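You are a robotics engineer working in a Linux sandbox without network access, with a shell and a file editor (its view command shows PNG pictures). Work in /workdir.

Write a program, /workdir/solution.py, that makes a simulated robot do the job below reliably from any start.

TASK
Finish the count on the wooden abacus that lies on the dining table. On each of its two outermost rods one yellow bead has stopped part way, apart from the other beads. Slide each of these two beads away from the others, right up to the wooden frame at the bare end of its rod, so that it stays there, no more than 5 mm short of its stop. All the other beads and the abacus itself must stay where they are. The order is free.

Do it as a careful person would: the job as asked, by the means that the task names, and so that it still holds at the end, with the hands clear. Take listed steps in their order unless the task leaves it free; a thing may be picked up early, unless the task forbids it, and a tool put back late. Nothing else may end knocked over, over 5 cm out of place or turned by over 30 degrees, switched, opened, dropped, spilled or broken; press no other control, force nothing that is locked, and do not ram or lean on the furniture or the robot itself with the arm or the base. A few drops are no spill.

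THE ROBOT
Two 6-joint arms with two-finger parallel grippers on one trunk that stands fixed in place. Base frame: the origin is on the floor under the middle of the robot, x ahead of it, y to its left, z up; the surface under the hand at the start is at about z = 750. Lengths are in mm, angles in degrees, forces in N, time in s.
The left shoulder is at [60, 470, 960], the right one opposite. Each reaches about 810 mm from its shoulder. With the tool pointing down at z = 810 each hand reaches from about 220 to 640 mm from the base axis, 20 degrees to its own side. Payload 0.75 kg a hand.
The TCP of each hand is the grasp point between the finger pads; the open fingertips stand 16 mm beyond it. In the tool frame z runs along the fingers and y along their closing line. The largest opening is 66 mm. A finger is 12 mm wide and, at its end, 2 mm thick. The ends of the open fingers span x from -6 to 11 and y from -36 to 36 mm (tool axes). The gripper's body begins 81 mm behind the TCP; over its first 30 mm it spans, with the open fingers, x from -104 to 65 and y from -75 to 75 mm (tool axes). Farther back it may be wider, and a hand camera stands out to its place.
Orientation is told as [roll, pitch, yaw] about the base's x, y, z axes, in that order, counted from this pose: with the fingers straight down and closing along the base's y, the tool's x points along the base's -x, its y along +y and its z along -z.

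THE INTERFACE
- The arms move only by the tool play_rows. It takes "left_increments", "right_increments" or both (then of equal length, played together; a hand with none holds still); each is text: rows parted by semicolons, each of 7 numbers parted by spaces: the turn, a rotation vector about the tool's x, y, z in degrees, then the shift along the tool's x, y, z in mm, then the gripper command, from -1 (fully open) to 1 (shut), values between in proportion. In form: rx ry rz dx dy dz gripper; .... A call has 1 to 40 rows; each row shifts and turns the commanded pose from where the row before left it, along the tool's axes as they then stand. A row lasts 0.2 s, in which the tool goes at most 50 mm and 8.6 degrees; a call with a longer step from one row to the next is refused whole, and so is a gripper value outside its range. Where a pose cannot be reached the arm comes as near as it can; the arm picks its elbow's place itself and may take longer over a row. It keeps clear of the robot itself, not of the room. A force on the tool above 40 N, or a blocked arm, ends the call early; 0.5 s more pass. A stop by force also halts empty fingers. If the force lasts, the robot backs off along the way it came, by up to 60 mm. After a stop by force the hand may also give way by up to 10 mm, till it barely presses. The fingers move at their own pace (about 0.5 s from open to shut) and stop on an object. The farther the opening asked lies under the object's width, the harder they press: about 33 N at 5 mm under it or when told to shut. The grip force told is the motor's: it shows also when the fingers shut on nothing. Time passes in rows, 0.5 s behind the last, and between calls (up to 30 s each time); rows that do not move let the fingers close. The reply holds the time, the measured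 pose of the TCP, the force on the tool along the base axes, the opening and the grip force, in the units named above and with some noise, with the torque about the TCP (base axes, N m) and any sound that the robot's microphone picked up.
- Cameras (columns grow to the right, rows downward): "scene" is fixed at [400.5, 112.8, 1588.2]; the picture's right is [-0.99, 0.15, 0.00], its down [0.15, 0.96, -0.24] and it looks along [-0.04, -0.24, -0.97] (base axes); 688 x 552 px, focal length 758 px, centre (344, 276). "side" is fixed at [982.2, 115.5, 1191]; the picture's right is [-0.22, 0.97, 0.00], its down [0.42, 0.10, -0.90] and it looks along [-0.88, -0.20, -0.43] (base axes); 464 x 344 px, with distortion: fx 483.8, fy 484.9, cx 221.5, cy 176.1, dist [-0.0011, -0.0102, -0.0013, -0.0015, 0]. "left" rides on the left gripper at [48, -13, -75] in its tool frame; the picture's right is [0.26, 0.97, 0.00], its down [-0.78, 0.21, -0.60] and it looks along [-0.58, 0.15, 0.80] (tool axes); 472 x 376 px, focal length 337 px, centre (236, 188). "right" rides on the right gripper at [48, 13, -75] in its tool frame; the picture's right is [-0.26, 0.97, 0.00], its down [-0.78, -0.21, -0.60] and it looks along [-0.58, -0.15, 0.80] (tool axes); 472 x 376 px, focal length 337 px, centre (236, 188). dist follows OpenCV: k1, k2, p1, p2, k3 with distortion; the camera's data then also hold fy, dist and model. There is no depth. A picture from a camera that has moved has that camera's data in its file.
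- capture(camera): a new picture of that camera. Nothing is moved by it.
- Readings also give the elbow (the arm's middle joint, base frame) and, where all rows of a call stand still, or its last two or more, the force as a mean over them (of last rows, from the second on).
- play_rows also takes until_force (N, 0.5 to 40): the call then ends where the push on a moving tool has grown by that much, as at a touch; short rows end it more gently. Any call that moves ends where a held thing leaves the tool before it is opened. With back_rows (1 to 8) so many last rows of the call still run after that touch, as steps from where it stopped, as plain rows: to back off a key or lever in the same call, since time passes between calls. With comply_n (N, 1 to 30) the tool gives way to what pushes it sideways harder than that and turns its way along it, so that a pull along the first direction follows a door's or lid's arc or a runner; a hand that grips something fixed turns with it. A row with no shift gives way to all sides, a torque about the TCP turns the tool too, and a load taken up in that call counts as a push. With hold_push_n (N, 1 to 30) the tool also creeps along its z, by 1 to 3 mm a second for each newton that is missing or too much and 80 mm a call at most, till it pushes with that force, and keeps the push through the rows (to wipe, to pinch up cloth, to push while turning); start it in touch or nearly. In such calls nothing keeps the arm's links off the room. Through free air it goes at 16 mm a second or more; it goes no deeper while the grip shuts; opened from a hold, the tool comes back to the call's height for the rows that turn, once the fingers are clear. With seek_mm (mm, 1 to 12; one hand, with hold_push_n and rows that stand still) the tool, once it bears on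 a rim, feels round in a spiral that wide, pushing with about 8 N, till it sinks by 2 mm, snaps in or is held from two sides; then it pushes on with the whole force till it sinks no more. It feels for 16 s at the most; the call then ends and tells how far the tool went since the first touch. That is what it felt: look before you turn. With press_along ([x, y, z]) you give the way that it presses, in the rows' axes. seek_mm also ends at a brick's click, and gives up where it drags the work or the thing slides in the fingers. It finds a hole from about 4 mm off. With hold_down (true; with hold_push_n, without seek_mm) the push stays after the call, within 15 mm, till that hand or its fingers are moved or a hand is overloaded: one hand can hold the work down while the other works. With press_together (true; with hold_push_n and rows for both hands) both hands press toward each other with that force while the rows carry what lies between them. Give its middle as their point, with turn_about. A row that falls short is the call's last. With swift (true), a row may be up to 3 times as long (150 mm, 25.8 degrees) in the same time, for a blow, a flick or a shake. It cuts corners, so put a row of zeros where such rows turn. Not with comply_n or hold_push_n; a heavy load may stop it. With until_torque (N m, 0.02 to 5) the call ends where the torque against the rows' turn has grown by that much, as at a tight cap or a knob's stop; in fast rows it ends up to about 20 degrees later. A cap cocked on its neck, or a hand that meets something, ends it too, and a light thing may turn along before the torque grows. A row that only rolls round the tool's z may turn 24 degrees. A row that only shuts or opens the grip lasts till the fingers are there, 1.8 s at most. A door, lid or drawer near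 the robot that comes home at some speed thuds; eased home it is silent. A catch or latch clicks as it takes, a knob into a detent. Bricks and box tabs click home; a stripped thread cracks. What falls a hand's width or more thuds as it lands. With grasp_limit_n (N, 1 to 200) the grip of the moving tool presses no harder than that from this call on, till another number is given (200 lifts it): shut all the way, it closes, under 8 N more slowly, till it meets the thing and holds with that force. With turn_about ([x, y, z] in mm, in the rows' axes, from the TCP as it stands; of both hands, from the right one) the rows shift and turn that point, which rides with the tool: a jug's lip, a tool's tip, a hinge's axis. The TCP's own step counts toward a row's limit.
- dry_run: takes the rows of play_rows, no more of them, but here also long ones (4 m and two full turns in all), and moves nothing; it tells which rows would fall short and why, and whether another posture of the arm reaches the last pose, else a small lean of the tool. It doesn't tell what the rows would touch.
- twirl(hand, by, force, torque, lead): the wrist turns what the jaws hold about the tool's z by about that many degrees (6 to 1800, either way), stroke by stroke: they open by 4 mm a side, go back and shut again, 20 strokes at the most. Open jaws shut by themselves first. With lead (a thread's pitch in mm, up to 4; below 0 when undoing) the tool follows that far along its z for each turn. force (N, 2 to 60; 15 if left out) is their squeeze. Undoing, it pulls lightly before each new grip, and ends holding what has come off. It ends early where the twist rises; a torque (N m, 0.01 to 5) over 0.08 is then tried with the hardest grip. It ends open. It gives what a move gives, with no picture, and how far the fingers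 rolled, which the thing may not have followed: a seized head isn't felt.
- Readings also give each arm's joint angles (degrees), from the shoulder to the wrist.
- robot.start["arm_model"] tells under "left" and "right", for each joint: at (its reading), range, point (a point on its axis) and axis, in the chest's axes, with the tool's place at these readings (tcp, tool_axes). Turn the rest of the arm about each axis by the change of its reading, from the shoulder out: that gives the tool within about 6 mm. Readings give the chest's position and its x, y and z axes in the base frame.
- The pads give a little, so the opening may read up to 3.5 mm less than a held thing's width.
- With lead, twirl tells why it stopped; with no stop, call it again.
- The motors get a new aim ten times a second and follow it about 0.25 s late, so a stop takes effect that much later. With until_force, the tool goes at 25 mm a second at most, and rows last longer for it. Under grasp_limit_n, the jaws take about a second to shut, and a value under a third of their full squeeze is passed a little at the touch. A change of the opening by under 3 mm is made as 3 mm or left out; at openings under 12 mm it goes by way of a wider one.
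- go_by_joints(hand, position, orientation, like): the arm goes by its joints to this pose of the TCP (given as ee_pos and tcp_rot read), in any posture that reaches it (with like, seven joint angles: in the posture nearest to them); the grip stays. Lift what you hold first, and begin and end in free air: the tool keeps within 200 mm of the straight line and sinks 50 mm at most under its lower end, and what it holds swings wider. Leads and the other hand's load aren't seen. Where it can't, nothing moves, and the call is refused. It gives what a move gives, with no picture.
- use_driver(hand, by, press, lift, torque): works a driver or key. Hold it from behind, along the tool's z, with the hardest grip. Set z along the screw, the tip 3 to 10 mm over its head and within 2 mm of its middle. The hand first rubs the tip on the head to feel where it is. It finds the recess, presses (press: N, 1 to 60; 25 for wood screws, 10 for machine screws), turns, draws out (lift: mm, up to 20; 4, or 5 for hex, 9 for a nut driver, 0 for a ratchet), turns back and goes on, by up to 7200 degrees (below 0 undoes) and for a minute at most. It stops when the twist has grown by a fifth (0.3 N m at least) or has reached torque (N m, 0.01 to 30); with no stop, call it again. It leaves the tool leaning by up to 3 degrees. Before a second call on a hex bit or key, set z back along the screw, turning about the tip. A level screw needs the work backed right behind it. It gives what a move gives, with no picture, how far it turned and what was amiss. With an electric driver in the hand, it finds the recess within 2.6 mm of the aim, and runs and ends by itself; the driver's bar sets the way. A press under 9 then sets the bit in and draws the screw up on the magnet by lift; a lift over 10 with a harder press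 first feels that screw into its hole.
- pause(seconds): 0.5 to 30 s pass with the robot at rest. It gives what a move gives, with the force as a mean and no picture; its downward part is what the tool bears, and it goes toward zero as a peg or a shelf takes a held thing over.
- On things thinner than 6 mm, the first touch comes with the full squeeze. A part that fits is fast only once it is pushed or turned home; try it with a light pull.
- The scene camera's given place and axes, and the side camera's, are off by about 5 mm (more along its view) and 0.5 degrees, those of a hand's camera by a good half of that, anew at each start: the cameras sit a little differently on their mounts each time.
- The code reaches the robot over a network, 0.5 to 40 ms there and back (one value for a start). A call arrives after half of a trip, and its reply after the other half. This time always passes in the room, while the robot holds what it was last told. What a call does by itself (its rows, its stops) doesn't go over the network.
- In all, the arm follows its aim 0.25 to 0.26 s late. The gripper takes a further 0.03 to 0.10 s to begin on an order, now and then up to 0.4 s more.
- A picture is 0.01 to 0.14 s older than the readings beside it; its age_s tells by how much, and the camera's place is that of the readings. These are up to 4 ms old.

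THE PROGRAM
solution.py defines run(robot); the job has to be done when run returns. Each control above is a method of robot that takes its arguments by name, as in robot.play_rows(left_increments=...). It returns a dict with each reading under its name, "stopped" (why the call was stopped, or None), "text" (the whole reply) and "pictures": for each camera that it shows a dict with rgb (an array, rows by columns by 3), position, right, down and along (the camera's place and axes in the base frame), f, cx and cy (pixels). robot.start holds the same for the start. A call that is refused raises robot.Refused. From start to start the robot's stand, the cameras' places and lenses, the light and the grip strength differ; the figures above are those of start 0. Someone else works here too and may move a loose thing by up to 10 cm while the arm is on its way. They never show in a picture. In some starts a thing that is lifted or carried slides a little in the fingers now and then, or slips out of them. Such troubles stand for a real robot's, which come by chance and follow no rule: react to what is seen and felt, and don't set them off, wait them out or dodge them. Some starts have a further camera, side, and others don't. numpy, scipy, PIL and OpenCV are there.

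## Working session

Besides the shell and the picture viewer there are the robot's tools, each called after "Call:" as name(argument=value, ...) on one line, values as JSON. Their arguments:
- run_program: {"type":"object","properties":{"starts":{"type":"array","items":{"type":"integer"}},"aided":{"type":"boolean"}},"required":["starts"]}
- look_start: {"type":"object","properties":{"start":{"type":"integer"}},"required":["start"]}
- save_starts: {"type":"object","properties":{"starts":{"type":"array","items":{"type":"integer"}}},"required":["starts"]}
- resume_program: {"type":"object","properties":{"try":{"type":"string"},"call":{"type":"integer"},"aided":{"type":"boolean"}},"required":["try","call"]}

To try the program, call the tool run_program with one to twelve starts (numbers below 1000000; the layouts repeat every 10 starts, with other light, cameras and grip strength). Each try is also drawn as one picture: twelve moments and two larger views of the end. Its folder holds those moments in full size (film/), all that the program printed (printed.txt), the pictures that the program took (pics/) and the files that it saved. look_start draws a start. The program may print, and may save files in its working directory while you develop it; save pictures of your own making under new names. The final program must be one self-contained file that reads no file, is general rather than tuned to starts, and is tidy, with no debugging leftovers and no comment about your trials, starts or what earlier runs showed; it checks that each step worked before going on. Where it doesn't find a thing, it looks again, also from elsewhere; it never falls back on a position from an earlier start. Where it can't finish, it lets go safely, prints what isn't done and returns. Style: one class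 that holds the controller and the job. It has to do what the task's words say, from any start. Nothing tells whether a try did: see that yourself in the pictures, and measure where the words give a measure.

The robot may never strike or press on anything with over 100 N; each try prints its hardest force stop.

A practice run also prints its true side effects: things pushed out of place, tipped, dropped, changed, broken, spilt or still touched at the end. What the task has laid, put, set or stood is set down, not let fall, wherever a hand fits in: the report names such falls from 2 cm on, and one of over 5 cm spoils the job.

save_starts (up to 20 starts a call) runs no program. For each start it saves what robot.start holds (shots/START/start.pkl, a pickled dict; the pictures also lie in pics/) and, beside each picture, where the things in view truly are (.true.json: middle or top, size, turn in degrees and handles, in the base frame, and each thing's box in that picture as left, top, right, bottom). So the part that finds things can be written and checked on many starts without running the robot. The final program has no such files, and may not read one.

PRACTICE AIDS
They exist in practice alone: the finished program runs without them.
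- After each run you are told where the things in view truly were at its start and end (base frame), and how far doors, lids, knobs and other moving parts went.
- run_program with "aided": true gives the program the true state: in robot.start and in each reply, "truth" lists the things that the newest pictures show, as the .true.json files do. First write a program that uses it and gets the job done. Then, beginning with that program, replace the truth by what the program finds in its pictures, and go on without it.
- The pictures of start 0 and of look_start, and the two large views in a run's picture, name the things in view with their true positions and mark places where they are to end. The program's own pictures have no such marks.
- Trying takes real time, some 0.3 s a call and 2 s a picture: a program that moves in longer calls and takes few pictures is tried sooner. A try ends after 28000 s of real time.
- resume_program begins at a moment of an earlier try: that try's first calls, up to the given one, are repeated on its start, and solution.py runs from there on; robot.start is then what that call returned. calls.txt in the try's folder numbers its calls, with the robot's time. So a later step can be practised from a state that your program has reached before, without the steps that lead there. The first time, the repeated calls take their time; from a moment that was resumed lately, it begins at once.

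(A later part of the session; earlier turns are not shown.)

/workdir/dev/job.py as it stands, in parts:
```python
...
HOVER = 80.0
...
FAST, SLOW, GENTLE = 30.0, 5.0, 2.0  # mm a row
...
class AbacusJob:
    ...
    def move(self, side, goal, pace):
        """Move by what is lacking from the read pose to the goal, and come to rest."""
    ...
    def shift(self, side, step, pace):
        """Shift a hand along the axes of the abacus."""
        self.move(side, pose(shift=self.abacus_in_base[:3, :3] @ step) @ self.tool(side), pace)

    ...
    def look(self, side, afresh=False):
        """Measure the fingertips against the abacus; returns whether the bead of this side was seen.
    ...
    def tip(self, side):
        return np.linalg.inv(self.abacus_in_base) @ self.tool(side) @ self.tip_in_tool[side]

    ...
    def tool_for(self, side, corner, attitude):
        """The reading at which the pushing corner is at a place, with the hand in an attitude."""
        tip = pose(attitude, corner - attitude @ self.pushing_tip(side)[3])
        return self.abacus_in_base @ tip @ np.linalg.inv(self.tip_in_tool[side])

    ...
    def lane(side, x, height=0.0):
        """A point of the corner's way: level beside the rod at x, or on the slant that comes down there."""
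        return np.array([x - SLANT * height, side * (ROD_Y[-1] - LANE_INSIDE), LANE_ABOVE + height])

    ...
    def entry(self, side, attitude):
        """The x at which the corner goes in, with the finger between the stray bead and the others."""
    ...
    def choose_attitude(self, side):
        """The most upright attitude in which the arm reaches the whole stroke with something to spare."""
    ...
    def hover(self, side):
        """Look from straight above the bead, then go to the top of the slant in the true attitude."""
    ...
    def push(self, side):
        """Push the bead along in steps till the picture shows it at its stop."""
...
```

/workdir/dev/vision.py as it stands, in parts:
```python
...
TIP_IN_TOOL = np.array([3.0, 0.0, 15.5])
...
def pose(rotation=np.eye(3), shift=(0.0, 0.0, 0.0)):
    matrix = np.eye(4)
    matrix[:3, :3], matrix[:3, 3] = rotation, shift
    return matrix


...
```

```bash
cd /workdir && cat dev/vision.py
```

```text
"""Slide the two stray beads of an abacus up to the frame at the bare end of their rods.

The fixed camera finds the abacus. Each bead is then pushed by one open finger of the
hand on its side. That hand is turned round, so that its camera looks down on the bead
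and back over the abacus; a model of the abacus fitted to each picture tells where the
fingertip is and how far the bead still has to go.

Lengths are in mm. Poses are 4 x 4 matrices; a_in_b takes points from frame a to frame b.
The abacus frame has its origin in the middle of the middle rod, x towards the bare
ends and z up. The tip frame has the tool's axes and lies between the two fingertips.
"""
from types import SimpleNamespace

import cv2
import numpy as np
from scipy.ndimage import map_coordinates
from scipy.optimize import minimize
from scipy.spatial.transform import Rotation

# The abacus.
TABLE_Z = 750.0
ROD_HEIGHT = 19.0
ROD_RADIUS = 1.5
ROD_Y = (-60.0, -30.0, 0.0, 30.0, 60.0)
BEAD_X = -81.75 + 11.5 * np.arange(10)
DARK_BEADS = (4, 5)
BEAD_PROFILE = ((-5.6, 6.2), (-2.2, 11.4), (2.2, 11.4), (5.6, 6.2))  # place along the rod, radius
TRAVEL = 60.0
OPENING = np.array([88.0, 78.0, 13.0])  # half length and half width inside the frame, its top
SIDES = (-1, 1)  # the outer rods, by the sign of their y

# The fingers.
TIP_IN_TOOL = np.array([3.0, 0.0, 15.5])
TIP_WIDTH = 9.7
TIP_THICKNESS = 2.1
FLARE_FRONT, FLARE_BACK, FLARE_INNER, FLARE_OUTER = 0.2, 0.37, 0.1, 0.45


def pose(rotation=np.eye(3), shift=(0.0, 0.0, 0.0)):
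    matrix = np.eye(4)
    matrix[:3, :3], matrix[:3, 3] = rotation, shift
    return matrix


def turn(*vector):
    """The matrix of a rotation vector in degrees."""
    return Rotation.from_rotvec(vector, degrees=True).as_matrix()


def carry(matrix, points):
    return np.asarray(points) @ matrix[:3, :3].T + matrix[:3, 3]


def sample(image, pixels):
    return map_coordinates(image, [pixels[..., 1], pixels[..., 0]], order=1, mode="nearest")


def make_view(picture):
    """A picture with its lens, its read pose and how yellow each pixel is (0 to 1)."""
    rgb = cv2.GaussianBlur(picture["rgb"].astype(np.float32), (0, 0), 0.8)
    red, green, blue = rgb.transpose(2, 0, 1)
    yellow = (green - blue) - 0.45 * (red - green)
    axes = np.column_stack([picture["right"], picture["down"], picture["along"]])
    return SimpleNamespace(
        rgb=rgb,
        yellow=np.clip((yellow - 5.0) / 35.0, 0.0, 1.0),
        clear=np.ones(yellow.shape, np.uint8),
        focal=picture["f"],
        centre=np.array([picture["cx"], picture["cy"]]) - 0.5,
        camera_in_base=pose(Rotation.from_matrix(axes).as_matrix(), picture["position"]),
    )


def project(view, thing_in_camera, points):
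    seen = carry(thing_in_camera, points)
    return seen[..., :2] / np.maximum(seen[..., 2:], 1.0) * view.focal + view.centre


def look_up(image, pixels):
    """The values of an image at the nearest pixels, 0 outside it."""
    columns, rows = np.round(pixels).astype(int).T
    inside = (columns >= 0) & (columns < image.shape[1]) & (rows >= 0) & (rows < image.shape[0])
    return np.where(inside, image[rows * inside, columns * inside], 0)


def fill_hull(image, pixels, value):
    corners = np.round(np.clip(pixels, -5e3, 5e3) * 16).astype(np.int32)
    cv2.fillConvexPoly(image, cv2.convexHull(corners), value, shift=4)


def finger_section(sign, gap, height):
    """A finger's corners at a height above its tip: front inner, back inner, back outer, front outer."""
    front, back = TIP_WIDTH / 2 + FLARE_FRONT * height, -TIP_WIDTH / 2 - FLARE_BACK * height
    inner = sign * (gap / 2 + FLARE_INNER * height)
    outer = sign * (gap / 2 + TIP_THICKNESS + FLARE_OUTER * height)
    return np.array([[front, inner, -height], [back, inner, -height],
                     [back, outer, -height], [front, outer, -height]])


def locate_fingers(view, tip_in_camera, gap):
    """Correct the place of the fingertips before a hand's camera by their outline.

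    Returns the pose and the share of the outline that lies on an edge.
    """
    edges = []
    for sign in SIDES:
        tip, low, high = (finger_section(sign, gap, height) for height in (0.0, 1.5, 32.0))
        edges += [np.linspace(low[1], high[1], 30), np.linspace(low[3], high[3], 30),
                  np.linspace(tip[0], tip[1], 22)[3:-3]]
    normals = []
    for edge in edges:
        start, end = project(view, tip_in_camera, edge[[0, -1]])
        along = (end - start) / np.linalg.norm(end - start)
        normals.append(np.tile([-along[1], along[0]], (len(edge), 1)))
    points, normals = np.vstack(edges), np.vstack(normals)
    shade = np.log(view.rgb + 20.0)

    def contrast(shifts, image, reach):
        pixels = project(view, tip_in_camera, points + shifts[..., None, :])
        steps = [sample(channel, pixels + reach * normals) - sample(channel, pixels - reach * normals)
                 for channel in image.transpose(2, 0, 1)]
        return np.linalg.norm(steps, axis=0)

    def strength(shifts, image, reach):
        return np.tanh(contrast(shifts, image, reach)).mean(axis=-1)

    grid = np.mgrid[-9:9.1, -9:9.1, -12:12.1].reshape(3, -1).T
    shift = grid[np.argmax(strength(grid, cv2.GaussianBlur(shade, (0, 0), 1.5), 2.5))]
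    shift = minimize(lambda s: -strength(s, shade, 1.0), shift, method="Nelder-Mead",
                     options={"initial_simplex": shift + np.vstack([np.zeros(3), np.eye(3)]),
                              "xatol": 0.02, "fatol": 1e-5}).x
    return tip_in_camera @ pose(shift=shift), np.mean(contrast(shift, shade, 1.5) > 0.25)


def hide_fingers(view, tip_in_camera, gap):
    for sign in SIDES:
        corners = np.vstack([finger_section(sign, gap, height) for height in (0.0, 58.0)])
        fill_hull(view.clear, project(view, tip_in_camera, corners), 0)
    view.clear = cv2.erode(view.clear, np.ones((5, 5), np.uint8))


def bead_layout(slides):
    """The middle of each bead, whether it is yellow, and the side of a stray one (else 0)."""
    rod, place = np.divmod(np.arange(len(ROD_Y) * len(BEAD_X)), len(BEAD_X))
    middles = np.column_stack([BEAD_X[place], np.take(ROD_Y, rod), np.zeros(len(rod))])
    outer = np.abs(middles[:, 1]) == ROD_Y[-1]
    stray = np.sign(middles[:, 1]).astype(int) * (outer & (place == len(BEAD_X) - 1))
    for side in SIDES:
        middles[stray == side, 0] += slides[side]
    return middles, ~np.isin(place, DARK_BEADS), stray


def bead_surface():
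    angles = np.linspace(0, 2 * np.pi, 24, endpoint=False)
    return np.array([[x, radius * np.cos(a), radius * np.sin(a)]
                     for x, radius in BEAD_PROFILE for a in angles])


def in_sight(view, abacus_in_camera, points):
    """Which points are in the picture and hidden neither by the frame nor by a finger."""
    eye = np.linalg.inv(abacus_in_camera)[:3, 3]
    at_top = points + (eye - points) * (OPENING[2] - points[:, 2:]) / (eye[2] - points[:, 2:])
    return (np.all(np.abs(at_top[:, :2]) < OPENING[:2] - 0.5, axis=1)
            & (look_up(view.clear, project(view, abacus_in_camera, points)) > 0))


def bead_outlines(view, abacus_in_camera, slides):
    """Points where the model shows yellow beads end, with the picture's normals out of the yellow."""
    middles, yellow, stray = bead_layout(slides)
    surface = bead_surface()
    labels = np.zeros(view.yellow.shape, np.uint8)
    rod_label = len(middles) + 1
    for y in ROD_Y:
        ends = np.array([[BEAD_X[-2], y, 0.0], [OPENING[0], y, 0.0]])
        rod = ends[:, None] + surface * [0, 1, 1] * ROD_RADIUS / BEAD_PROFILE[1][1]
        fill_hull(labels, project(view, abacus_in_camera, rod.reshape(-1, 3)), rod_label)
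    points, normals, owners = [], [], []
    for bead in np.argsort(-np.linalg.norm(carry(abacus_in_camera, middles), axis=1)):
        corners = middles[bead] + surface
        pixels = project(view, abacus_in_camera, corners)
        fill_hull(labels, pixels, int(bead) + 1)
        hull = cv2.convexHull(pixels.astype(np.float32), returnPoints=False).ravel()
        hull = np.append(hull, hull[0])
        steps = np.diff(pixels[hull], axis=0)
        lengths = np.linalg.norm(steps, axis=1)
        run = np.append(0.0, np.cumsum(lengths))
        spots = np.linspace(0, run[-1], 40, endpoint=False)
        step = np.searchsorted(run, spots, side="right") - 1
        points.append(np.column_stack([np.interp(spots, run, axis) for axis in corners[hull].T]))
        normals.append(steps[step][:, ::-1] * [1, -1] / lengths[step, None])
        owners.append(np.full(len(spots), bead))
    points, normals, owners = np.vstack(points), np.vstack(normals), np.concatenate(owners)
    pixels = project(view, abacus_in_camera, points)
    is_yellow = np.concatenate([[False], yellow, [True]])
    keep = in_sight(view, abacus_in_camera, points) & (look_up(labels, pixels - 1.5 * normals) == owners + 1)
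    for distance in (1.5, 3.5):
        beyond = pixels + distance * normals
        keep &= (is_yellow[look_up(labels, beyond)] != yellow[owners]) & (look_up(view.clear, beyond) > 0)
    normals[~yellow[owners]] *= -1
    return points[keep], normals[keep], stray[owners[keep]]


def edge_offsets(view, pixels, normals, reach):
    """How far along each normal the yellow ends (pixels), and whether it does within reach."""
    offsets = np.arange(-reach - 1.0, reach + 1.01, 0.5)
    profile = sample(view.yellow, pixels[:, None] + offsets[:, None] * normals[:, None])
    fall = np.maximum(profile[:, :-4] - profile[:, 4:], 0.0)
    offsets = offsets[2:-2]
    best = np.argmax(fall * (1.0 - 0.4 * np.abs(offsets) / reach), axis=1)
    weights = fall ** 2 * (np.abs(offsets - offsets[best, None]) <= 1.5) + 1e-9
    return weights @ offsets / weights.sum(axis=1), fall[np.arange(len(best)), best] > 0.15


def scan_slide(view, abacus_in_camera, side):
    """The slide at which a stray bead best explains the picture; None if it isn't seen."""
    slides = np.arange(0.0, TRAVEL + 0.1, 1.0)
    scores = []
    for slide in slides:
        wings = np.array([[BEAD_X[-1] + slide + x, side * ROD_Y[-1] + y, 0.0]
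                          for x in (-2.5, 0.0, 2.5) for y in (-8, -6, -4, 4, 6, 8)])
        yellow = sample(view.yellow, project(view, abacus_in_camera, wings))
        scores.append(np.mean(yellow * in_sight(view, abacus_in_camera, wings)))
    return slides[np.argmax(scores)] if max(scores) > 0.3 else None


def fit_abacus(view, abacus_in_camera, slides, reaches):
    """Draw the model's outlines onto the picture's edges, searching ever less far."""
    slides = dict(slides)
    for reach in reaches:
        points, normals, stray = bead_outlines(view, abacus_in_camera, slides)
        offsets, found = edge_offsets(view, project(view, abacus_in_camera, points), normals, reach)
        seen = carry(abacus_in_camera, points)
        slope = np.column_stack([normals, -np.sum(normals * seen[:, :2], axis=1) / seen[:, 2]])
        slope = (slope * view.focal / seen[:, 2:]) @ abacus_in_camera[:3, :3]
        jacobian = np.column_stack([np.cross(points, slope) * np.radians(1.0), slope]
                                   + [slope[:, 0] * (stray == side) for side in SIDES])
        change = np.zeros(8)
        for _ in range(5):
            weights = found / (1.0 + ((offsets - jacobian @ change) / (0.3 * reach)) ** 2)
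            weighted = jacobian.T * weights
            change = np.linalg.solve(weighted @ jacobian + np.eye(8), weighted @ offsets)
        abacus_in_camera = abacus_in_camera @ pose(turn(*change[:3]), change[3:6])
        for side, shift in zip(SIDES, change[6:]):
            slides[side] += shift
    agrees = found & (np.abs(offsets - jacobian @ change) < 1.2)
    return SimpleNamespace(
        abacus_in_camera=abacus_in_camera,
        slides=slides,
        quality=agrees.sum() / max(len(agrees), 250),
        bead_seen={side: np.sum(agrees & (stray == side)) >= max(8, 0.6 * np.sum(stray == side))
                   for side in SIDES},
    )


def match_from_above(view, middle, yaws, radius):
    """Likely poses of the abacus in the base frame, from the picture redrawn as a plan of the table."""
    cell, half = 2.0, 60
    count = int(radius / cell) + half
    height = TABLE_Z + ROD_HEIGHT
    plan = np.mgrid[-count:count + 1, -count:count + 1].transpose(1, 2, 0) * cell + middle[:2]
    plan = np.dstack([plan, np.full(plan.shape[:2], height)])
    pixels = project(view, np.linalg.inv(view.camera_in_base), plan.reshape(-1, 3))
    yellow = cv2.GaussianBlur(look_up(view.yellow, pixels).reshape(plan.shape[:2]).astype(np.float32), (0, 0), 1.0)
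    clear = look_up(view.clear, pixels).reshape(plan.shape[:2]).astype(np.float32)
    evidence = (yellow - 0.3) * clear
    patch = np.mgrid[-half:half + 1, -half:half + 1].transpose(1, 2, 0) * cell
    matches = []
    for yaw in yaws:
        x, y = (patch @ turn(0, 0, yaw)[:2, :2]).transpose(2, 0, 1)
        off_rod = np.min(np.abs(y[..., None] - ROD_Y), axis=-1)
        place = np.floor((x - BEAD_X[0]) / (BEAD_X[1] - BEAD_X[0]) + 0.5)
        outer = np.abs(y) > (ROD_Y[-1] + ROD_Y[-2]) / 2
        in_row = (place >= 0) & (place < len(BEAD_X) - outer)
        bare = (place >= 0) & ~in_row & (x < OPENING[0])
        template = np.where((np.abs(x) < OPENING[0] + 12) & (np.abs(y) < OPENING[1] + 12), -0.6, 0.0)
        template[bare & outer & (off_rod < 11)] = 0.0
        template[bare & (off_rod < 2.5)] = 1.0
        template[in_row & ~np.isin(place, DARK_BEADS) & (off_rod < 10)] = 1.0
        scores = cv2.matchTemplate(evidence, template.astype(np.float32), cv2.TM_CCORR)
        row, column = np.unravel_index(np.argmax(scores), scores.shape)
        matches.append((scores[row, column], pose(turn(0, 0, yaw), plan[row + half, column + half])))
    return [match for _, match in sorted(matches, key=lambda match: -match[0])]


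def find_abacus(view, middle, yaws, radius):
    """The best fit of the abacus within a radius of a place on the table."""
    fits = []
    for abacus_in_base in match_from_above(view, middle, yaws, radius)[:3]:
        abacus_in_camera = np.linalg.inv(view.camera_in_base) @ abacus_in_base
        fit = fit_abacus(view, abacus_in_camera, dict.fromkeys(SIDES, TRAVEL / 2), (8, 8, 6, 6, 4, 4))
        fits.append(track_abacus(view, fit.abacus_in_camera, fit.slides, (3,)))
    return max(fits, key=lambda fit: fit.quality)


def track_abacus(view, abacus_in_camera, slides, reaches=(8, 6, 4, 3)):
    """Fit the abacus from a pose that is nearly right, finding the stray beads afresh."""
    fit = fit_abacus(view, abacus_in_camera, slides, reaches)
    for side in SIDES:
        slide = scan_slide(view, fit.abacus_in_camera, side)
        fit.slides[side] = slides[side] if slide is None else slide
    return fit_abacus(view, fit.abacus_in_camera, fit.slides, (4, 3, 2.5, 2.5))
```

```bash
cd /workdir && cat dev/job.py && cat dev/dbg.py && ls runs && cat runs/006_start0/printed.txt
```

```text
# The motions.
HANDS = {-1: "right", 1: "left"}  # by the sign of their y
POINTING_DOWN = np.diag([-1.0, 1.0, -1.0])
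PARK = np.array([390.0, 280.0, 1010.0])  # of the left hand; the right one mirrors it
TILTS = ((20, 10), (24, 12), (28, 14), (32, 16), (36, 18))  # forward and inward, for ever more reach
TURNED_ROUND = 172.0
LANE_INSIDE, LANE_ABOVE = 5.5, 4.0  # where the fingertip runs beside the rod
HOVER = 80.0
SLANT = 0.5  # forward for each mm down, so that no loaded joint has to reverse
FAST, SLOW, GENTLE = 30.0, 5.0, 2.0  # mm a row
AIM_SHORT, NEAR_ENOUGH, DONE_WITHIN = 0.6, 1.3, 3.0  # of a bead from its stop
GOOD_FIT = 0.6
ATTEMPTS = 4


class AbacusJob:
    """The arm controller and the job. A step that fails raises RuntimeError."""

    def __init__(self, robot):
        self.robot = robot
        self.reading = robot.start
        self.abacus_in_base = None
        self.slides = dict.fromkeys(SIDES, TRAVEL / 2)
        self.tip_in_tool = {side: pose(shift=TIP_IN_TOOL) for side in SIDES}
        self.finger_fixes = {side: [] for side in SIDES}

    # Moving

    def tool(self, side):
        """The pose of a hand as its motors read it."""
        hand = HANDS[side]
        rotation = Rotation.from_euler("xyz", self.reading[f"{hand}_tcp_rot"], degrees=True)
        return pose(rotation.as_matrix() @ POINTING_DOWN, self.reading[f"{hand}_ee_pos"])

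    def gap(self, side):
        return self.reading[f"{HANDS[side]}_finger_gap"]

    @staticmethod
    def rows(start, goal, pace):
        """Rows along the straight line between two poses, with the fingers open."""
        change = np.linalg.inv(start) @ goal
        spin = Rotation.from_matrix(change[:3, :3]).as_rotvec(degrees=True)
        count = int(max(np.linalg.norm(change[:3, 3]) / pace, np.linalg.norm(spin) / 7.0)) + 1
        shifts = [change[:3, 3] / count @ turn(*spin * row / count) for row in range(count)]
        return [" ".join(f"{value:.4f}" for value in (*spin / count, *shift, -1)) for shift in shifts]

    def move(self, side, goal, pace):
        """Move by what is lacking from the read pose to the goal, and come to rest."""
        hand = HANDS[side]
        rows = self.rows(self.tool(side), goal, pace) + ["0 0 0 0 0 0 -1"]
        for first in range(0, len(rows), 40):
            self.reading = self.robot.play_rows(**{f"{hand}_increments": ";".join(rows[first:first + 40])})
            if self.reading["stopped"]:
                raise RuntimeError(f"the {hand} hand was stopped: {self.reading['stopped']}")
            if "out of reach" in self.reading["text"]:
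                raise RuntimeError(f"the {hand} hand fell short of its goal")

    def shift(self, side, step, pace):
        """Shift a hand along the axes of the abacus."""
        self.move(side, pose(shift=self.abacus_in_base[:3, :3] @ step) @ self.tool(side), pace)

    def in_reach(self, side, goals):
        poses = [self.tool(side), *goals]
        rows = [row for start, goal in zip(poses, goals) for row in self.rows(start, goal, 45.0)]
        reply = self.robot.dry_run(**{f"{HANDS[side]}_increments": ";".join(rows[:40])})
        return "fall short" not in reply["text"]

    def lift(self, side):
        """Raise a hand clear of the abacus. Straight up, as the tip sinks if it is drawn back first."""
        clear = TABLE_Z + ROD_HEIGHT + HOVER
        for _ in range(3):
            lacking = clear - self.tool(side)[2, 3]
            if lacking <= 0:
                return
            self.move(side, pose(shift=(0, 0, lacking + 35.0)) @ self.tool(side), FAST / 2)
        raise RuntimeError(f"the {HANDS[side]} hand does not rise")

    def park(self, side):
        """Take a hand aside, half turned round, with its camera facing the middle of the table."""
        self.lift(side)
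        self.move(side, pose(turn(0, 0, -side * 90) @ POINTING_DOWN, PARK * [1, side, 1]), FAST)

    # Looking

    def view(self, camera):
        return make_view(self.robot.capture(camera=camera)["pictures"][camera])

    def hand_view(self, side):
        """A picture of a hand's camera with the fingers masked, and the pose of their tips before it."""
        fixes = self.finger_fixes[side]
        view = self.view(HANDS[side])
        expected = np.linalg.inv(view.camera_in_base) @ self.tool(side) @ pose(shift=TIP_IN_TOOL)
        if len(fixes) < 5:
            tip_in_camera, share = locate_fingers(view, expected, self.gap(side))
            if share > 0.7:
                fixes.append(tip_in_camera)
        if not fixes:
            raise RuntimeError(f"the {HANDS[side]} camera does not show its fingertips")
        tip_in_camera = pose(fixes[0][:3, :3], np.median(fixes, axis=0)[:3, 3])
        hide_fingers(view, tip_in_camera, self.gap(side))
        return view, tip_in_camera

    def note_slides(self, fit):
        self.slides.update({side: fit.slides[side] for side in SIDES if fit.bead_seen[side]})

    def survey(self):
        """Find the abacus with the fixed camera or, failing that, with those of the parked hands."""
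        for side in (None, None, *SIDES):
            view = self.view("scene") if side is None else self.hand_view(side)[0]
            fit = find_abacus(view, np.array([450.0, 0.0]), np.arange(0, 360, 6), 320.0)
            if fit.quality > GOOD_FIT:
                found = view.camera_in_base @ fit.abacus_in_camera
                yaw = np.degrees(np.arctan2(found[1, 0], found[0, 0]))
                self.abacus_in_base = pose(turn(0, 0, yaw), (*found[:2, 3], TABLE_Z + ROD_HEIGHT))
                self.note_slides(fit)
                return
        raise RuntimeError("no camera shows the abacus")

    def look(self, side, afresh=False):
        """Measure the fingertips against the abacus; returns whether the bead of this side was seen.

        What the readings lack to agree with the picture is kept in tip_in_tool.
        Unless it looks afresh, the abacus has to be where it was at the last look.
        """
        for _ in range(2):
            view, tip_in_camera = self.hand_view(side)
            if afresh:
                yaw = np.degrees(np.arctan2(self.abacus_in_base[1, 0], self.abacus_in_base[0, 0]))
                fit = find_abacus(view, self.abacus_in_base[:3, 3], yaw + np.arange(-15, 16, 3), 60.0)
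            else:
                fit = track_abacus(view, tip_in_camera @ np.linalg.inv(self.tip(side)), self.slides)
            if fit.quality > GOOD_FIT:
                break
        else:
            raise RuntimeError(f"the {HANDS[side]} camera does not find the abacus where it was")
        expected = self.corner(side)
        tip_in_base = self.abacus_in_base @ np.linalg.inv(fit.abacus_in_camera) @ tip_in_camera
        self.tip_in_tool[side] = np.linalg.inv(self.tool(side)) @ tip_in_base
        if not afresh and np.linalg.norm(self.corner(side) - expected) > 5.0:
            raise RuntimeError("the abacus has moved")
        self.note_slides(fit)
        return fit.bead_seen[side]

    # The pushing finger, in the frame of the abacus

    def tip(self, side):
        return np.linalg.inv(self.abacus_in_base) @ self.tool(side) @ self.tip_in_tool[side]

    def pushing_tip(self, side, height=0.0):
        """A section of the finger that lies outermost when the hand is turned round (tip frame)."""
        return finger_section(-side, self.gap(side), height)

    def corner(self, side):
        """Where the corner is that pushes the bead."""
        return carry(self.tip(side), self.pushing_tip(side)[3])

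    def tool_for(self, side, corner, attitude):
        """The reading at which the pushing corner is at a place, with the hand in an attitude."""
        tip = pose(attitude, corner - attitude @ self.pushing_tip(side)[3])
        return self.abacus_in_base @ tip @ np.linalg.inv(self.tip_in_tool[side])

    @staticmethod
    def lane(side, x, height=0.0):
        """A point of the corner's way: level beside the rod at x, or on the slant that comes down there."""
        return np.array([x - SLANT * height, side * (ROD_Y[-1] - LANE_INSIDE), LANE_ABOVE + height])

    @staticmethod
    def bead_back(slide):
        return BEAD_X[-1] + slide + BEAD_PROFILE[0][0]

    def entry(self, side, attitude):
        """The x at which the corner goes in, with the finger between the stray bead and the others."""
        outline = np.array([self.pushing_tip(side, height)[2] for height in range(25)])
        outline = (outline - self.pushing_tip(side)[3]) @ attitude.T
        length = -outline[outline[:, 2] + LANE_ABOVE < BEAD_PROFILE[1][1], 0].min()
        back = self.bead_back(self.slides[side])
        room = back - length - (BEAD_X[-2] + BEAD_PROFILE[2][0])
        if room < 5.0:
            raise RuntimeError("there is no room for a finger behind the bead")
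        return back - min(room / 2, 8.0)

    def choose_attitude(self, side):
        """The most upright attitude in which the arm reaches the whole stroke with something to spare."""
        for forward, inward in TILTS:
            attitude = (turn(-side * inward, 0, 0) @ turn(0, -forward, 0)
                        @ turn(0, 0, -side * TURNED_ROUND) @ POINTING_DOWN)
            way = [self.lane(side, self.entry(side, attitude), HOVER),
                   self.lane(side, self.bead_back(TRAVEL) + 25.0)]
            if self.in_reach(side, [self.tool_for(side, corner, attitude) for corner in way]):
                return attitude
        raise RuntimeError(f"the bead is out of the {HANDS[side]} hand's reach")

    # The job

    def short_of_stop(self, side):
        return TRAVEL - self.slides[side]

    def hover(self, side):
        """Look from straight above the bead, then go to the top of the slant in the true attitude."""
        self.tip_in_tool[side] = pose(shift=TIP_IN_TOOL)
        for count in range(5):
            attitude = self.choose_attitude(side)
            corner = self.lane(side, self.entry(side, attitude), HOVER)
            if count == 0:
                corner += [SLANT * HOVER, 0.0, 30.0]
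            self.move(side, self.tool_for(side, corner, attitude), FAST)
            self.look(side, afresh=True)
            askew = Rotation.from_matrix(self.tip(side)[:3, :3] @ attitude.T).magnitude()
            if count > 0 and np.degrees(askew) < 3.0:
                return
        raise RuntimeError("the hand does not settle above the bead")

    def descend(self, side):
        """Go down the slant behind the bead in ever shorter steps, looking after each."""
        entry = self.entry(side, self.tip(side)[:3, :3])
        for _ in range(14):
            corner = self.corner(side)
            height = corner[2] - LANE_ABOVE
            astray = np.abs(corner - self.lane(side, entry, height))
            if height < 20.0 and (astray[0] > 4.5 or astray[1] > 3.0):
                raise RuntimeError("the finger is off its way in")
            if height < 1.5:
                return
            self.shift(side, self.lane(side, entry, max(0.65 * height - 4.0, 0.0)) - corner, SLOW)
            if not self.look(side) and height < 20.0:
                raise RuntimeError("the bead is out of sight")
        raise RuntimeError("the finger does not get down behind the bead")

    def push(self, side):
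        """Push the bead along in steps till the picture shows it at its stop."""
        first_slide = self.slides[side]
        for _ in range(16):
            if self.short_of_stop(side) < NEAR_ENOUGH:
                return
            corner = self.corner(side)
            overlap = corner[0] - self.bead_back(self.slides[side])
            astray = (self.lane(side, corner[0]) - corner)[1:]
            if overlap > 5.0 or np.linalg.norm(astray) > 4.0:
                raise RuntimeError("the finger has missed the bead")
            touching = self.slides[side] > first_slide + 1.5 and overlap > -3.0
            lacking = self.short_of_stop(side) - AIM_SHORT - (0.0 if touching else overlap)
            step = min(lacking - 2.0, 7.0) if lacking > 3.5 else max(lacking, 0.5)
            self.shift(side, [step, *np.clip(0.8 * astray, -0.4 * step, 0.4 * step)], GENTLE)
            if not (self.look(side) or self.look(side)):
                raise RuntimeError("the bead is out of sight")
        raise RuntimeError("the bead does not get to its stop")

    def slide_bead(self, side):
        """One go at a bead: over it, down behind it, along, up, and a look from above."""
        self.hover(side)
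        self.descend(side)
        self.push(side)
        self.lift(side)
        self.look(side, afresh=True)

    def unfinished(self):
        return [side for side in SIDES if self.short_of_stop(side) > DONE_WITHIN]

    def attempt(self, step, *arguments):
        """Run a step; returns whether it worked, and tells why if it did not."""
        try:
            step(*arguments)
        except (RuntimeError, self.robot.Refused) as trouble:
            print(f"{step.__name__}: {trouble}")
            return False
        return True

    def clear_and_survey(self, sides):
        parked = [self.attempt(self.park, side) or self.attempt(self.park, side) for side in sides]
        return all(parked) and (self.attempt(self.survey) or self.attempt(self.survey))

    def run(self):
        goes = dict.fromkeys(SIDES, 0)
        ready = self.clear_and_survey(SIDES)
        while ready:
            waiting = [side for side in self.unfinished() if goes[side] < ATTEMPTS]
            if not waiting:
                break
            side = min(waiting, key=goes.get)
            goes[side] += 1
            self.attempt(self.slide_bead, side)
            ready = self.clear_and_survey([side])
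        for side in SIDES:
            if side not in self.unfinished():
                print(f"The {HANDS[side]} bead is at the frame, {max(self.short_of_stop(side), 0.0):.1f} mm from its stop.")
            else:
                print(f"Not done: the {HANDS[side]} bead is not at the frame.")


def run(robot):
    AbacusJob(robot).run()

np.set_printoptions(suppress=True, precision=1)
_look, _survey, _fit, _choose = AbacusJob.look, AbacusJob.survey, fit_abacus, AbacusJob.choose_attitude
_last = {}
def fit_abacus(*a):
    _last['f'] = _fit(*a); return _last['f']
def look(self, side, afresh=False):
    e = self.corner(side)
    try: return _look(self, side, afresh)
    finally:
        c = self.corner(side); f = _last['f']
        print(HANDS[side][0], 'A' if afresh else ' ', 't%.0f' % self.reading['t'], 'x %.1f dy %.1f dz %.1f' % (c[0], -side * (self.lane(side, 0)[1] - c[1]), c[2] - LANE_ABOVE), 'jump', c - e,
              'slide %.1f' % f.slides[side], int(f.bead_seen[side]), 'ov %.1f' % (c[0] - self.bead_back(self.slides[side])), 'q %.2f' % f.quality)
def survey(self):
    _survey(self); A = self.abacus_in_base
    print('SURVEY', A[:2, 3], 'yaw %.2f' % np.degrees(np.arctan2(A[1, 0], A[0, 0])), np.array(list(self.slides.values())))
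def choose(self, side):
    a = _choose(self, side); print('tilt %.0f' % np.degrees(np.arccos(-a[2, 2])), end=' '); return a
AbacusJob.look, AbacusJob.survey, AbacusJob.choose_attitude = look, survey, choose
002_start0
003_start0
004_start3
005_start0
006_start0
SURVEY [434.4 -51.8] yaw 0.23 [35.3 35.8]
tilt 22 r A t10 x 47.0 dy 3.3 dz 118.0 jump [ 1.   1.2 -1.6] slide 34.8 1 ov -3.9 q 1.00
tilt 22 r A t12 x 5.9 dy -2.2 dz 77.4 jump [-0.7  0.4 -0.4] slide 30.0 0 ov -45.1 q 0.97
r   t15 x 14.5 dy -1.9 dz 50.6 jump [-0.1  0.  -0.1] slide 34.8 0 ov -36.4 q 0.96
r   t17 x 28.0 dy -0.3 dz 27.8 jump [ 0.4 -0.2  0.3] slide 34.8 1 ov -22.9 q 0.98
r   t19 x 36.9 dy 0.5 dz 14.4 jump [0.1 0.  0.2] slide 35.0 1 ov -14.2 q 0.93
r   t20 x 39.7 dy 0.3 dz 5.4 jump [ 0.3 -0.   0.1] slide 35.0 1 ov -11.4 q 0.88
r   t21 x 43.8 dy -0.2 dz 0.8 jump [-0.3 -0.2  0. ] slide 35.0 1 ov -7.4 q 0.90
r   t23 x 51.4 dy -2.4 dz 0.4 jump [ 0.2 -0.1  0.1] slide 34.9 1 ov 0.3 q 0.86
r   t24 x 58.0 dy -0.7 dz 0.8 jump [ 0.   0.2 -0.1] slide 41.7 1 ov 0.1 q 0.96
r   t26 x 65.0 dy -0.1 dz -1.1 jump [ 0.1 -0.1 -0.1] slide 49.9 1 ov -1.1 q 0.97
r   t28 x 72.9 dy -0.7 dz 0.6 jump [ 0.1 -0.1  0.2] slide 56.8 1 ov -0.0 q 0.95
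r   t29 x 75.5 dy -0.5 dz 0.1 jump [-0.2 -0.   0. ] slide 59.8 1 ov -0.4 q 0.92
r A t31 x 72.9 dy 3.8 dz 69.2 jump [ 0.2  0.5 -0.2] slide 59.9 1 ov -3.1 q 0.99
SURVEY [434.4 -51.8] yaw 0.22 [60.6 35.8]
tilt 27 l A t38 x 43.6 dy 9.1 dz 109.7 jump [ 0.3  7.5 -5.9] slide 34.4 1 ov -7.0 q 0.99
tilt 27 l A t40 x 3.1 dy 4.3 dz 57.5 jump [ 0.7  1.1 -1.5] slide 30.0 0 ov -47.5 q 0.94
l   t42 x 25.4 dy -3.7 dz 57.7 jump [ 0.4  0.4 -0.3] slide 34.6 1 ov -25.4 q 0.95
l   t44 x 28.1 dy -4.5 dz 38.4 jump [0.4 0.3 0.6] slide 34.7 1 ov -22.8 q 0.95
l   t46 x 30.7 dy 1.4 dz 21.2 jump [0.4 0.5 0.3] slide 34.7 1 ov -20.1 q 0.90
l   t48 x 36.9 dy 4.2 dz 5.0 jump [0.1 0.2 0.2] slide 35.0 1 ov -14.3 q 0.89
slide_bead: the finger is off its way in
SURVEY [434.4 -51.8] yaw 0.22 [60.6 35.8]
tilt 27 l A t57 x 43.8 dy 9.6 dz 113.8 jump [ 0.7  7.3 -6. ] slide 34.4 1 ov -6.8 q 1.00
tilt 27 l A t59 x 3.0 dy 1.9 dz 56.2 jump [ 0.4  1.5 -1.3] slide 30.0 0 ov -47.6 q 0.96
l   t61 x 25.7 dy -2.0 dz 55.4 jump [ 0.2 -0.1 -0.2] slide 34.7 1 ov -25.2 q 0.95
l   t63 x 29.2 dy -3.4 dz 34.8 jump [0.4 0.6 0.4] slide 34.7 1 ov -21.6 q 0.94
l   t64 x 33.5 dy -0.4 dz 20.6 jump [0.1 0.4 0.4] slide 34.7 1 ov -17.4 q 0.90
l   t66 x 35.9 dy 3.0 dz 6.0 jump [ 0.2 -0.   0.2] slide 35.0 1 ov -15.2 q 0.91
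slide_bead: the finger is off its way in
SURVEY [434.4 -51.8] yaw 0.22 [60.6 35.8]
tilt 27 l A t74 x 43.6 dy 11.2 dz 115.8 jump [ 0.8  7.3 -5.8] slide 34.5 1 ov -7.0 q 0.99
tilt 27 l A t76 x 3.5 dy 1.9 dz 62.2 jump [ 0.2  1.5 -1.4] slide 30.0 0 ov -47.1 q 0.95
l   t78 x 23.1 dy -0.5 dz 52.2 jump [ 0.3  0.3 -0.1] slide 34.6 1 ov -27.7 q 0.95
l   t80 x 27.8 dy -1.3 dz 31.1 jump [0.4 0.3 0.4] slide 34.6 1 ov -22.9 q 0.92
l   t82 x 33.8 dy -0.1 dz 15.8 jump [0.2 0.3 0.3] slide 34.9 1 ov -17.2 q 0.91
l   t83 x 40.8 dy 0.4 dz 6.2 jump [0.3 0.1 0.2] slide 35.0 1 ov -10.3 q 0.90
l   t84 x 42.1 dy 0.0 dz 1.2 jump [-0.2 -0.  -0.1] slide 35.1 1 ov -9.1 q 0.87
l   t86 x 50.7 dy -2.0 dz 1.0 jump [ 0.  -0.2  0.3] slide 35.0 1 ov -0.5 q 0.88
l   t87 x 57.0 dy 1.1 dz -0.8 jump [-0.  -0.1 -0.4] slide 42.2 1 ov -1.3 q 0.90
l   t89 x 62.9 dy -1.2 dz -0.3 jump [-0.3  0.   0.1] slide 47.2 1 ov -0.5 q 0.92
l   t91 x 70.4 dy -0.7 dz 1.1 jump [ 0.1 -0.4 -0.3] slide 54.1 1 ov 0.1 q 0.91
l   t92 x 73.3 dy 0.1 dz -0.8 jump [-0.1 -0.1  0.3] slide 58.3 1 ov -1.1 q 0.91
l   t93 x 73.7 dy -0.5 dz -0.7 jump [-0.  -0.  -0.1] slide 58.6 1 ov -1.0 q 0.92
l   t94 x 74.8 dy -0.3 dz -0.4 jump [0.1 0.4 0.3] slide 59.7 1 ov -1.0 q 0.85
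l A t96 x 72.6 dy 2.0 dz 59.8 jump [-0.5 -2.1 -1. ] slide 59.8 1 ov -3.4 q 0.97
SURVEY [434.4 -51.8] yaw 0.23 [60.5 61.1]
The right bead is at the frame, 0.0 mm from its stop.
The left bead is at the frame, 0.0 mm from its stop.
```

```bash
cd /workdir && python - <<'EOF'
import re
s = open('dev/job.py').read()
a = s.index("    def hover(self, side):")
b = s.index("    def push(self, side):")
new = '''    def hover(self, side):
        """Go to the top of the slant, and correct the attitude till the picture shows it true."""
        self.tip_in_tool[side] = pose(shift=TIP_IN_TOOL)
        for count in range(5):
            attitude = self.choose_attitude(side)
            corner = self.lane(side, self.entry(side, attitude), HOVER)
            if count == 0:
                corner[2] += 30.0
            self.move(side, self.tool_for(side, corner, attitude), FAST)
            self.look(side, afresh=True)
            askew = Rotation.from_matrix(self.tip(side)[:3, :3] @ attitude.T).magnitude()
            if count > 0 and np.degrees(askew) < 3.0:
                return
        raise RuntimeError("the hand does not settle above the abacus")

    def descend(self, side):
        """Go down behind the bead in ever shorter steps, looking after each."""
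        for _ in range(14):
            ahead, aside, up = self.lane(side, self.entry(side, self.tip(side)[:3, :3])) - self.corner(side)
            height = -up
            if height < 20.0 and not (-3.5 < ahead < height + 4.0 and abs(aside) < 3.0):
                raise RuntimeError("the finger is off its way in")
            if height < 1.5:
                return
            share = min(0.3 + 4.0 / height, 1.0)
            self.shift(side, [share * ahead, self.steer(aside, share * ahead), share * up], SLOW)
            if not self.look(side) and height < 20.0:
                raise RuntimeError("the bead is out of sight")
        raise RuntimeError("the finger does not get down behind the bead")

'''
s = s[:a] + new + s[b:]
s = s.replace("self.shift(side, [step, *np.clip(0.8 * astray, -0.4 * step, 0.4 * step)], GENTLE)", "self.shift(side, [step, *self.steer(astray, step)], GENTLE)")
s = s.replace('''    def in_reach(self, side, goals):''', '''    @staticmethod
    def steer(astray, step):
        """The part of a sideways error to make good in a step forward, small enough to reverse no joint."""
        most = 0.4 * max(step, 1.0)
        return np.clip(0.6 * astray, -most, most)

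    def in_reach(self, side, goals):''')
s = s.replace("HOVER = 80.0", "HOVER = 90.0").replace("SLANT = 0.5 ", "SLANT = 0.8 ")
open('dev/job.py','w').write(s)
EOF
cat dev/vision.py dev/job.py dev/dbg.py > solution.py
```

```text
(no output)
```

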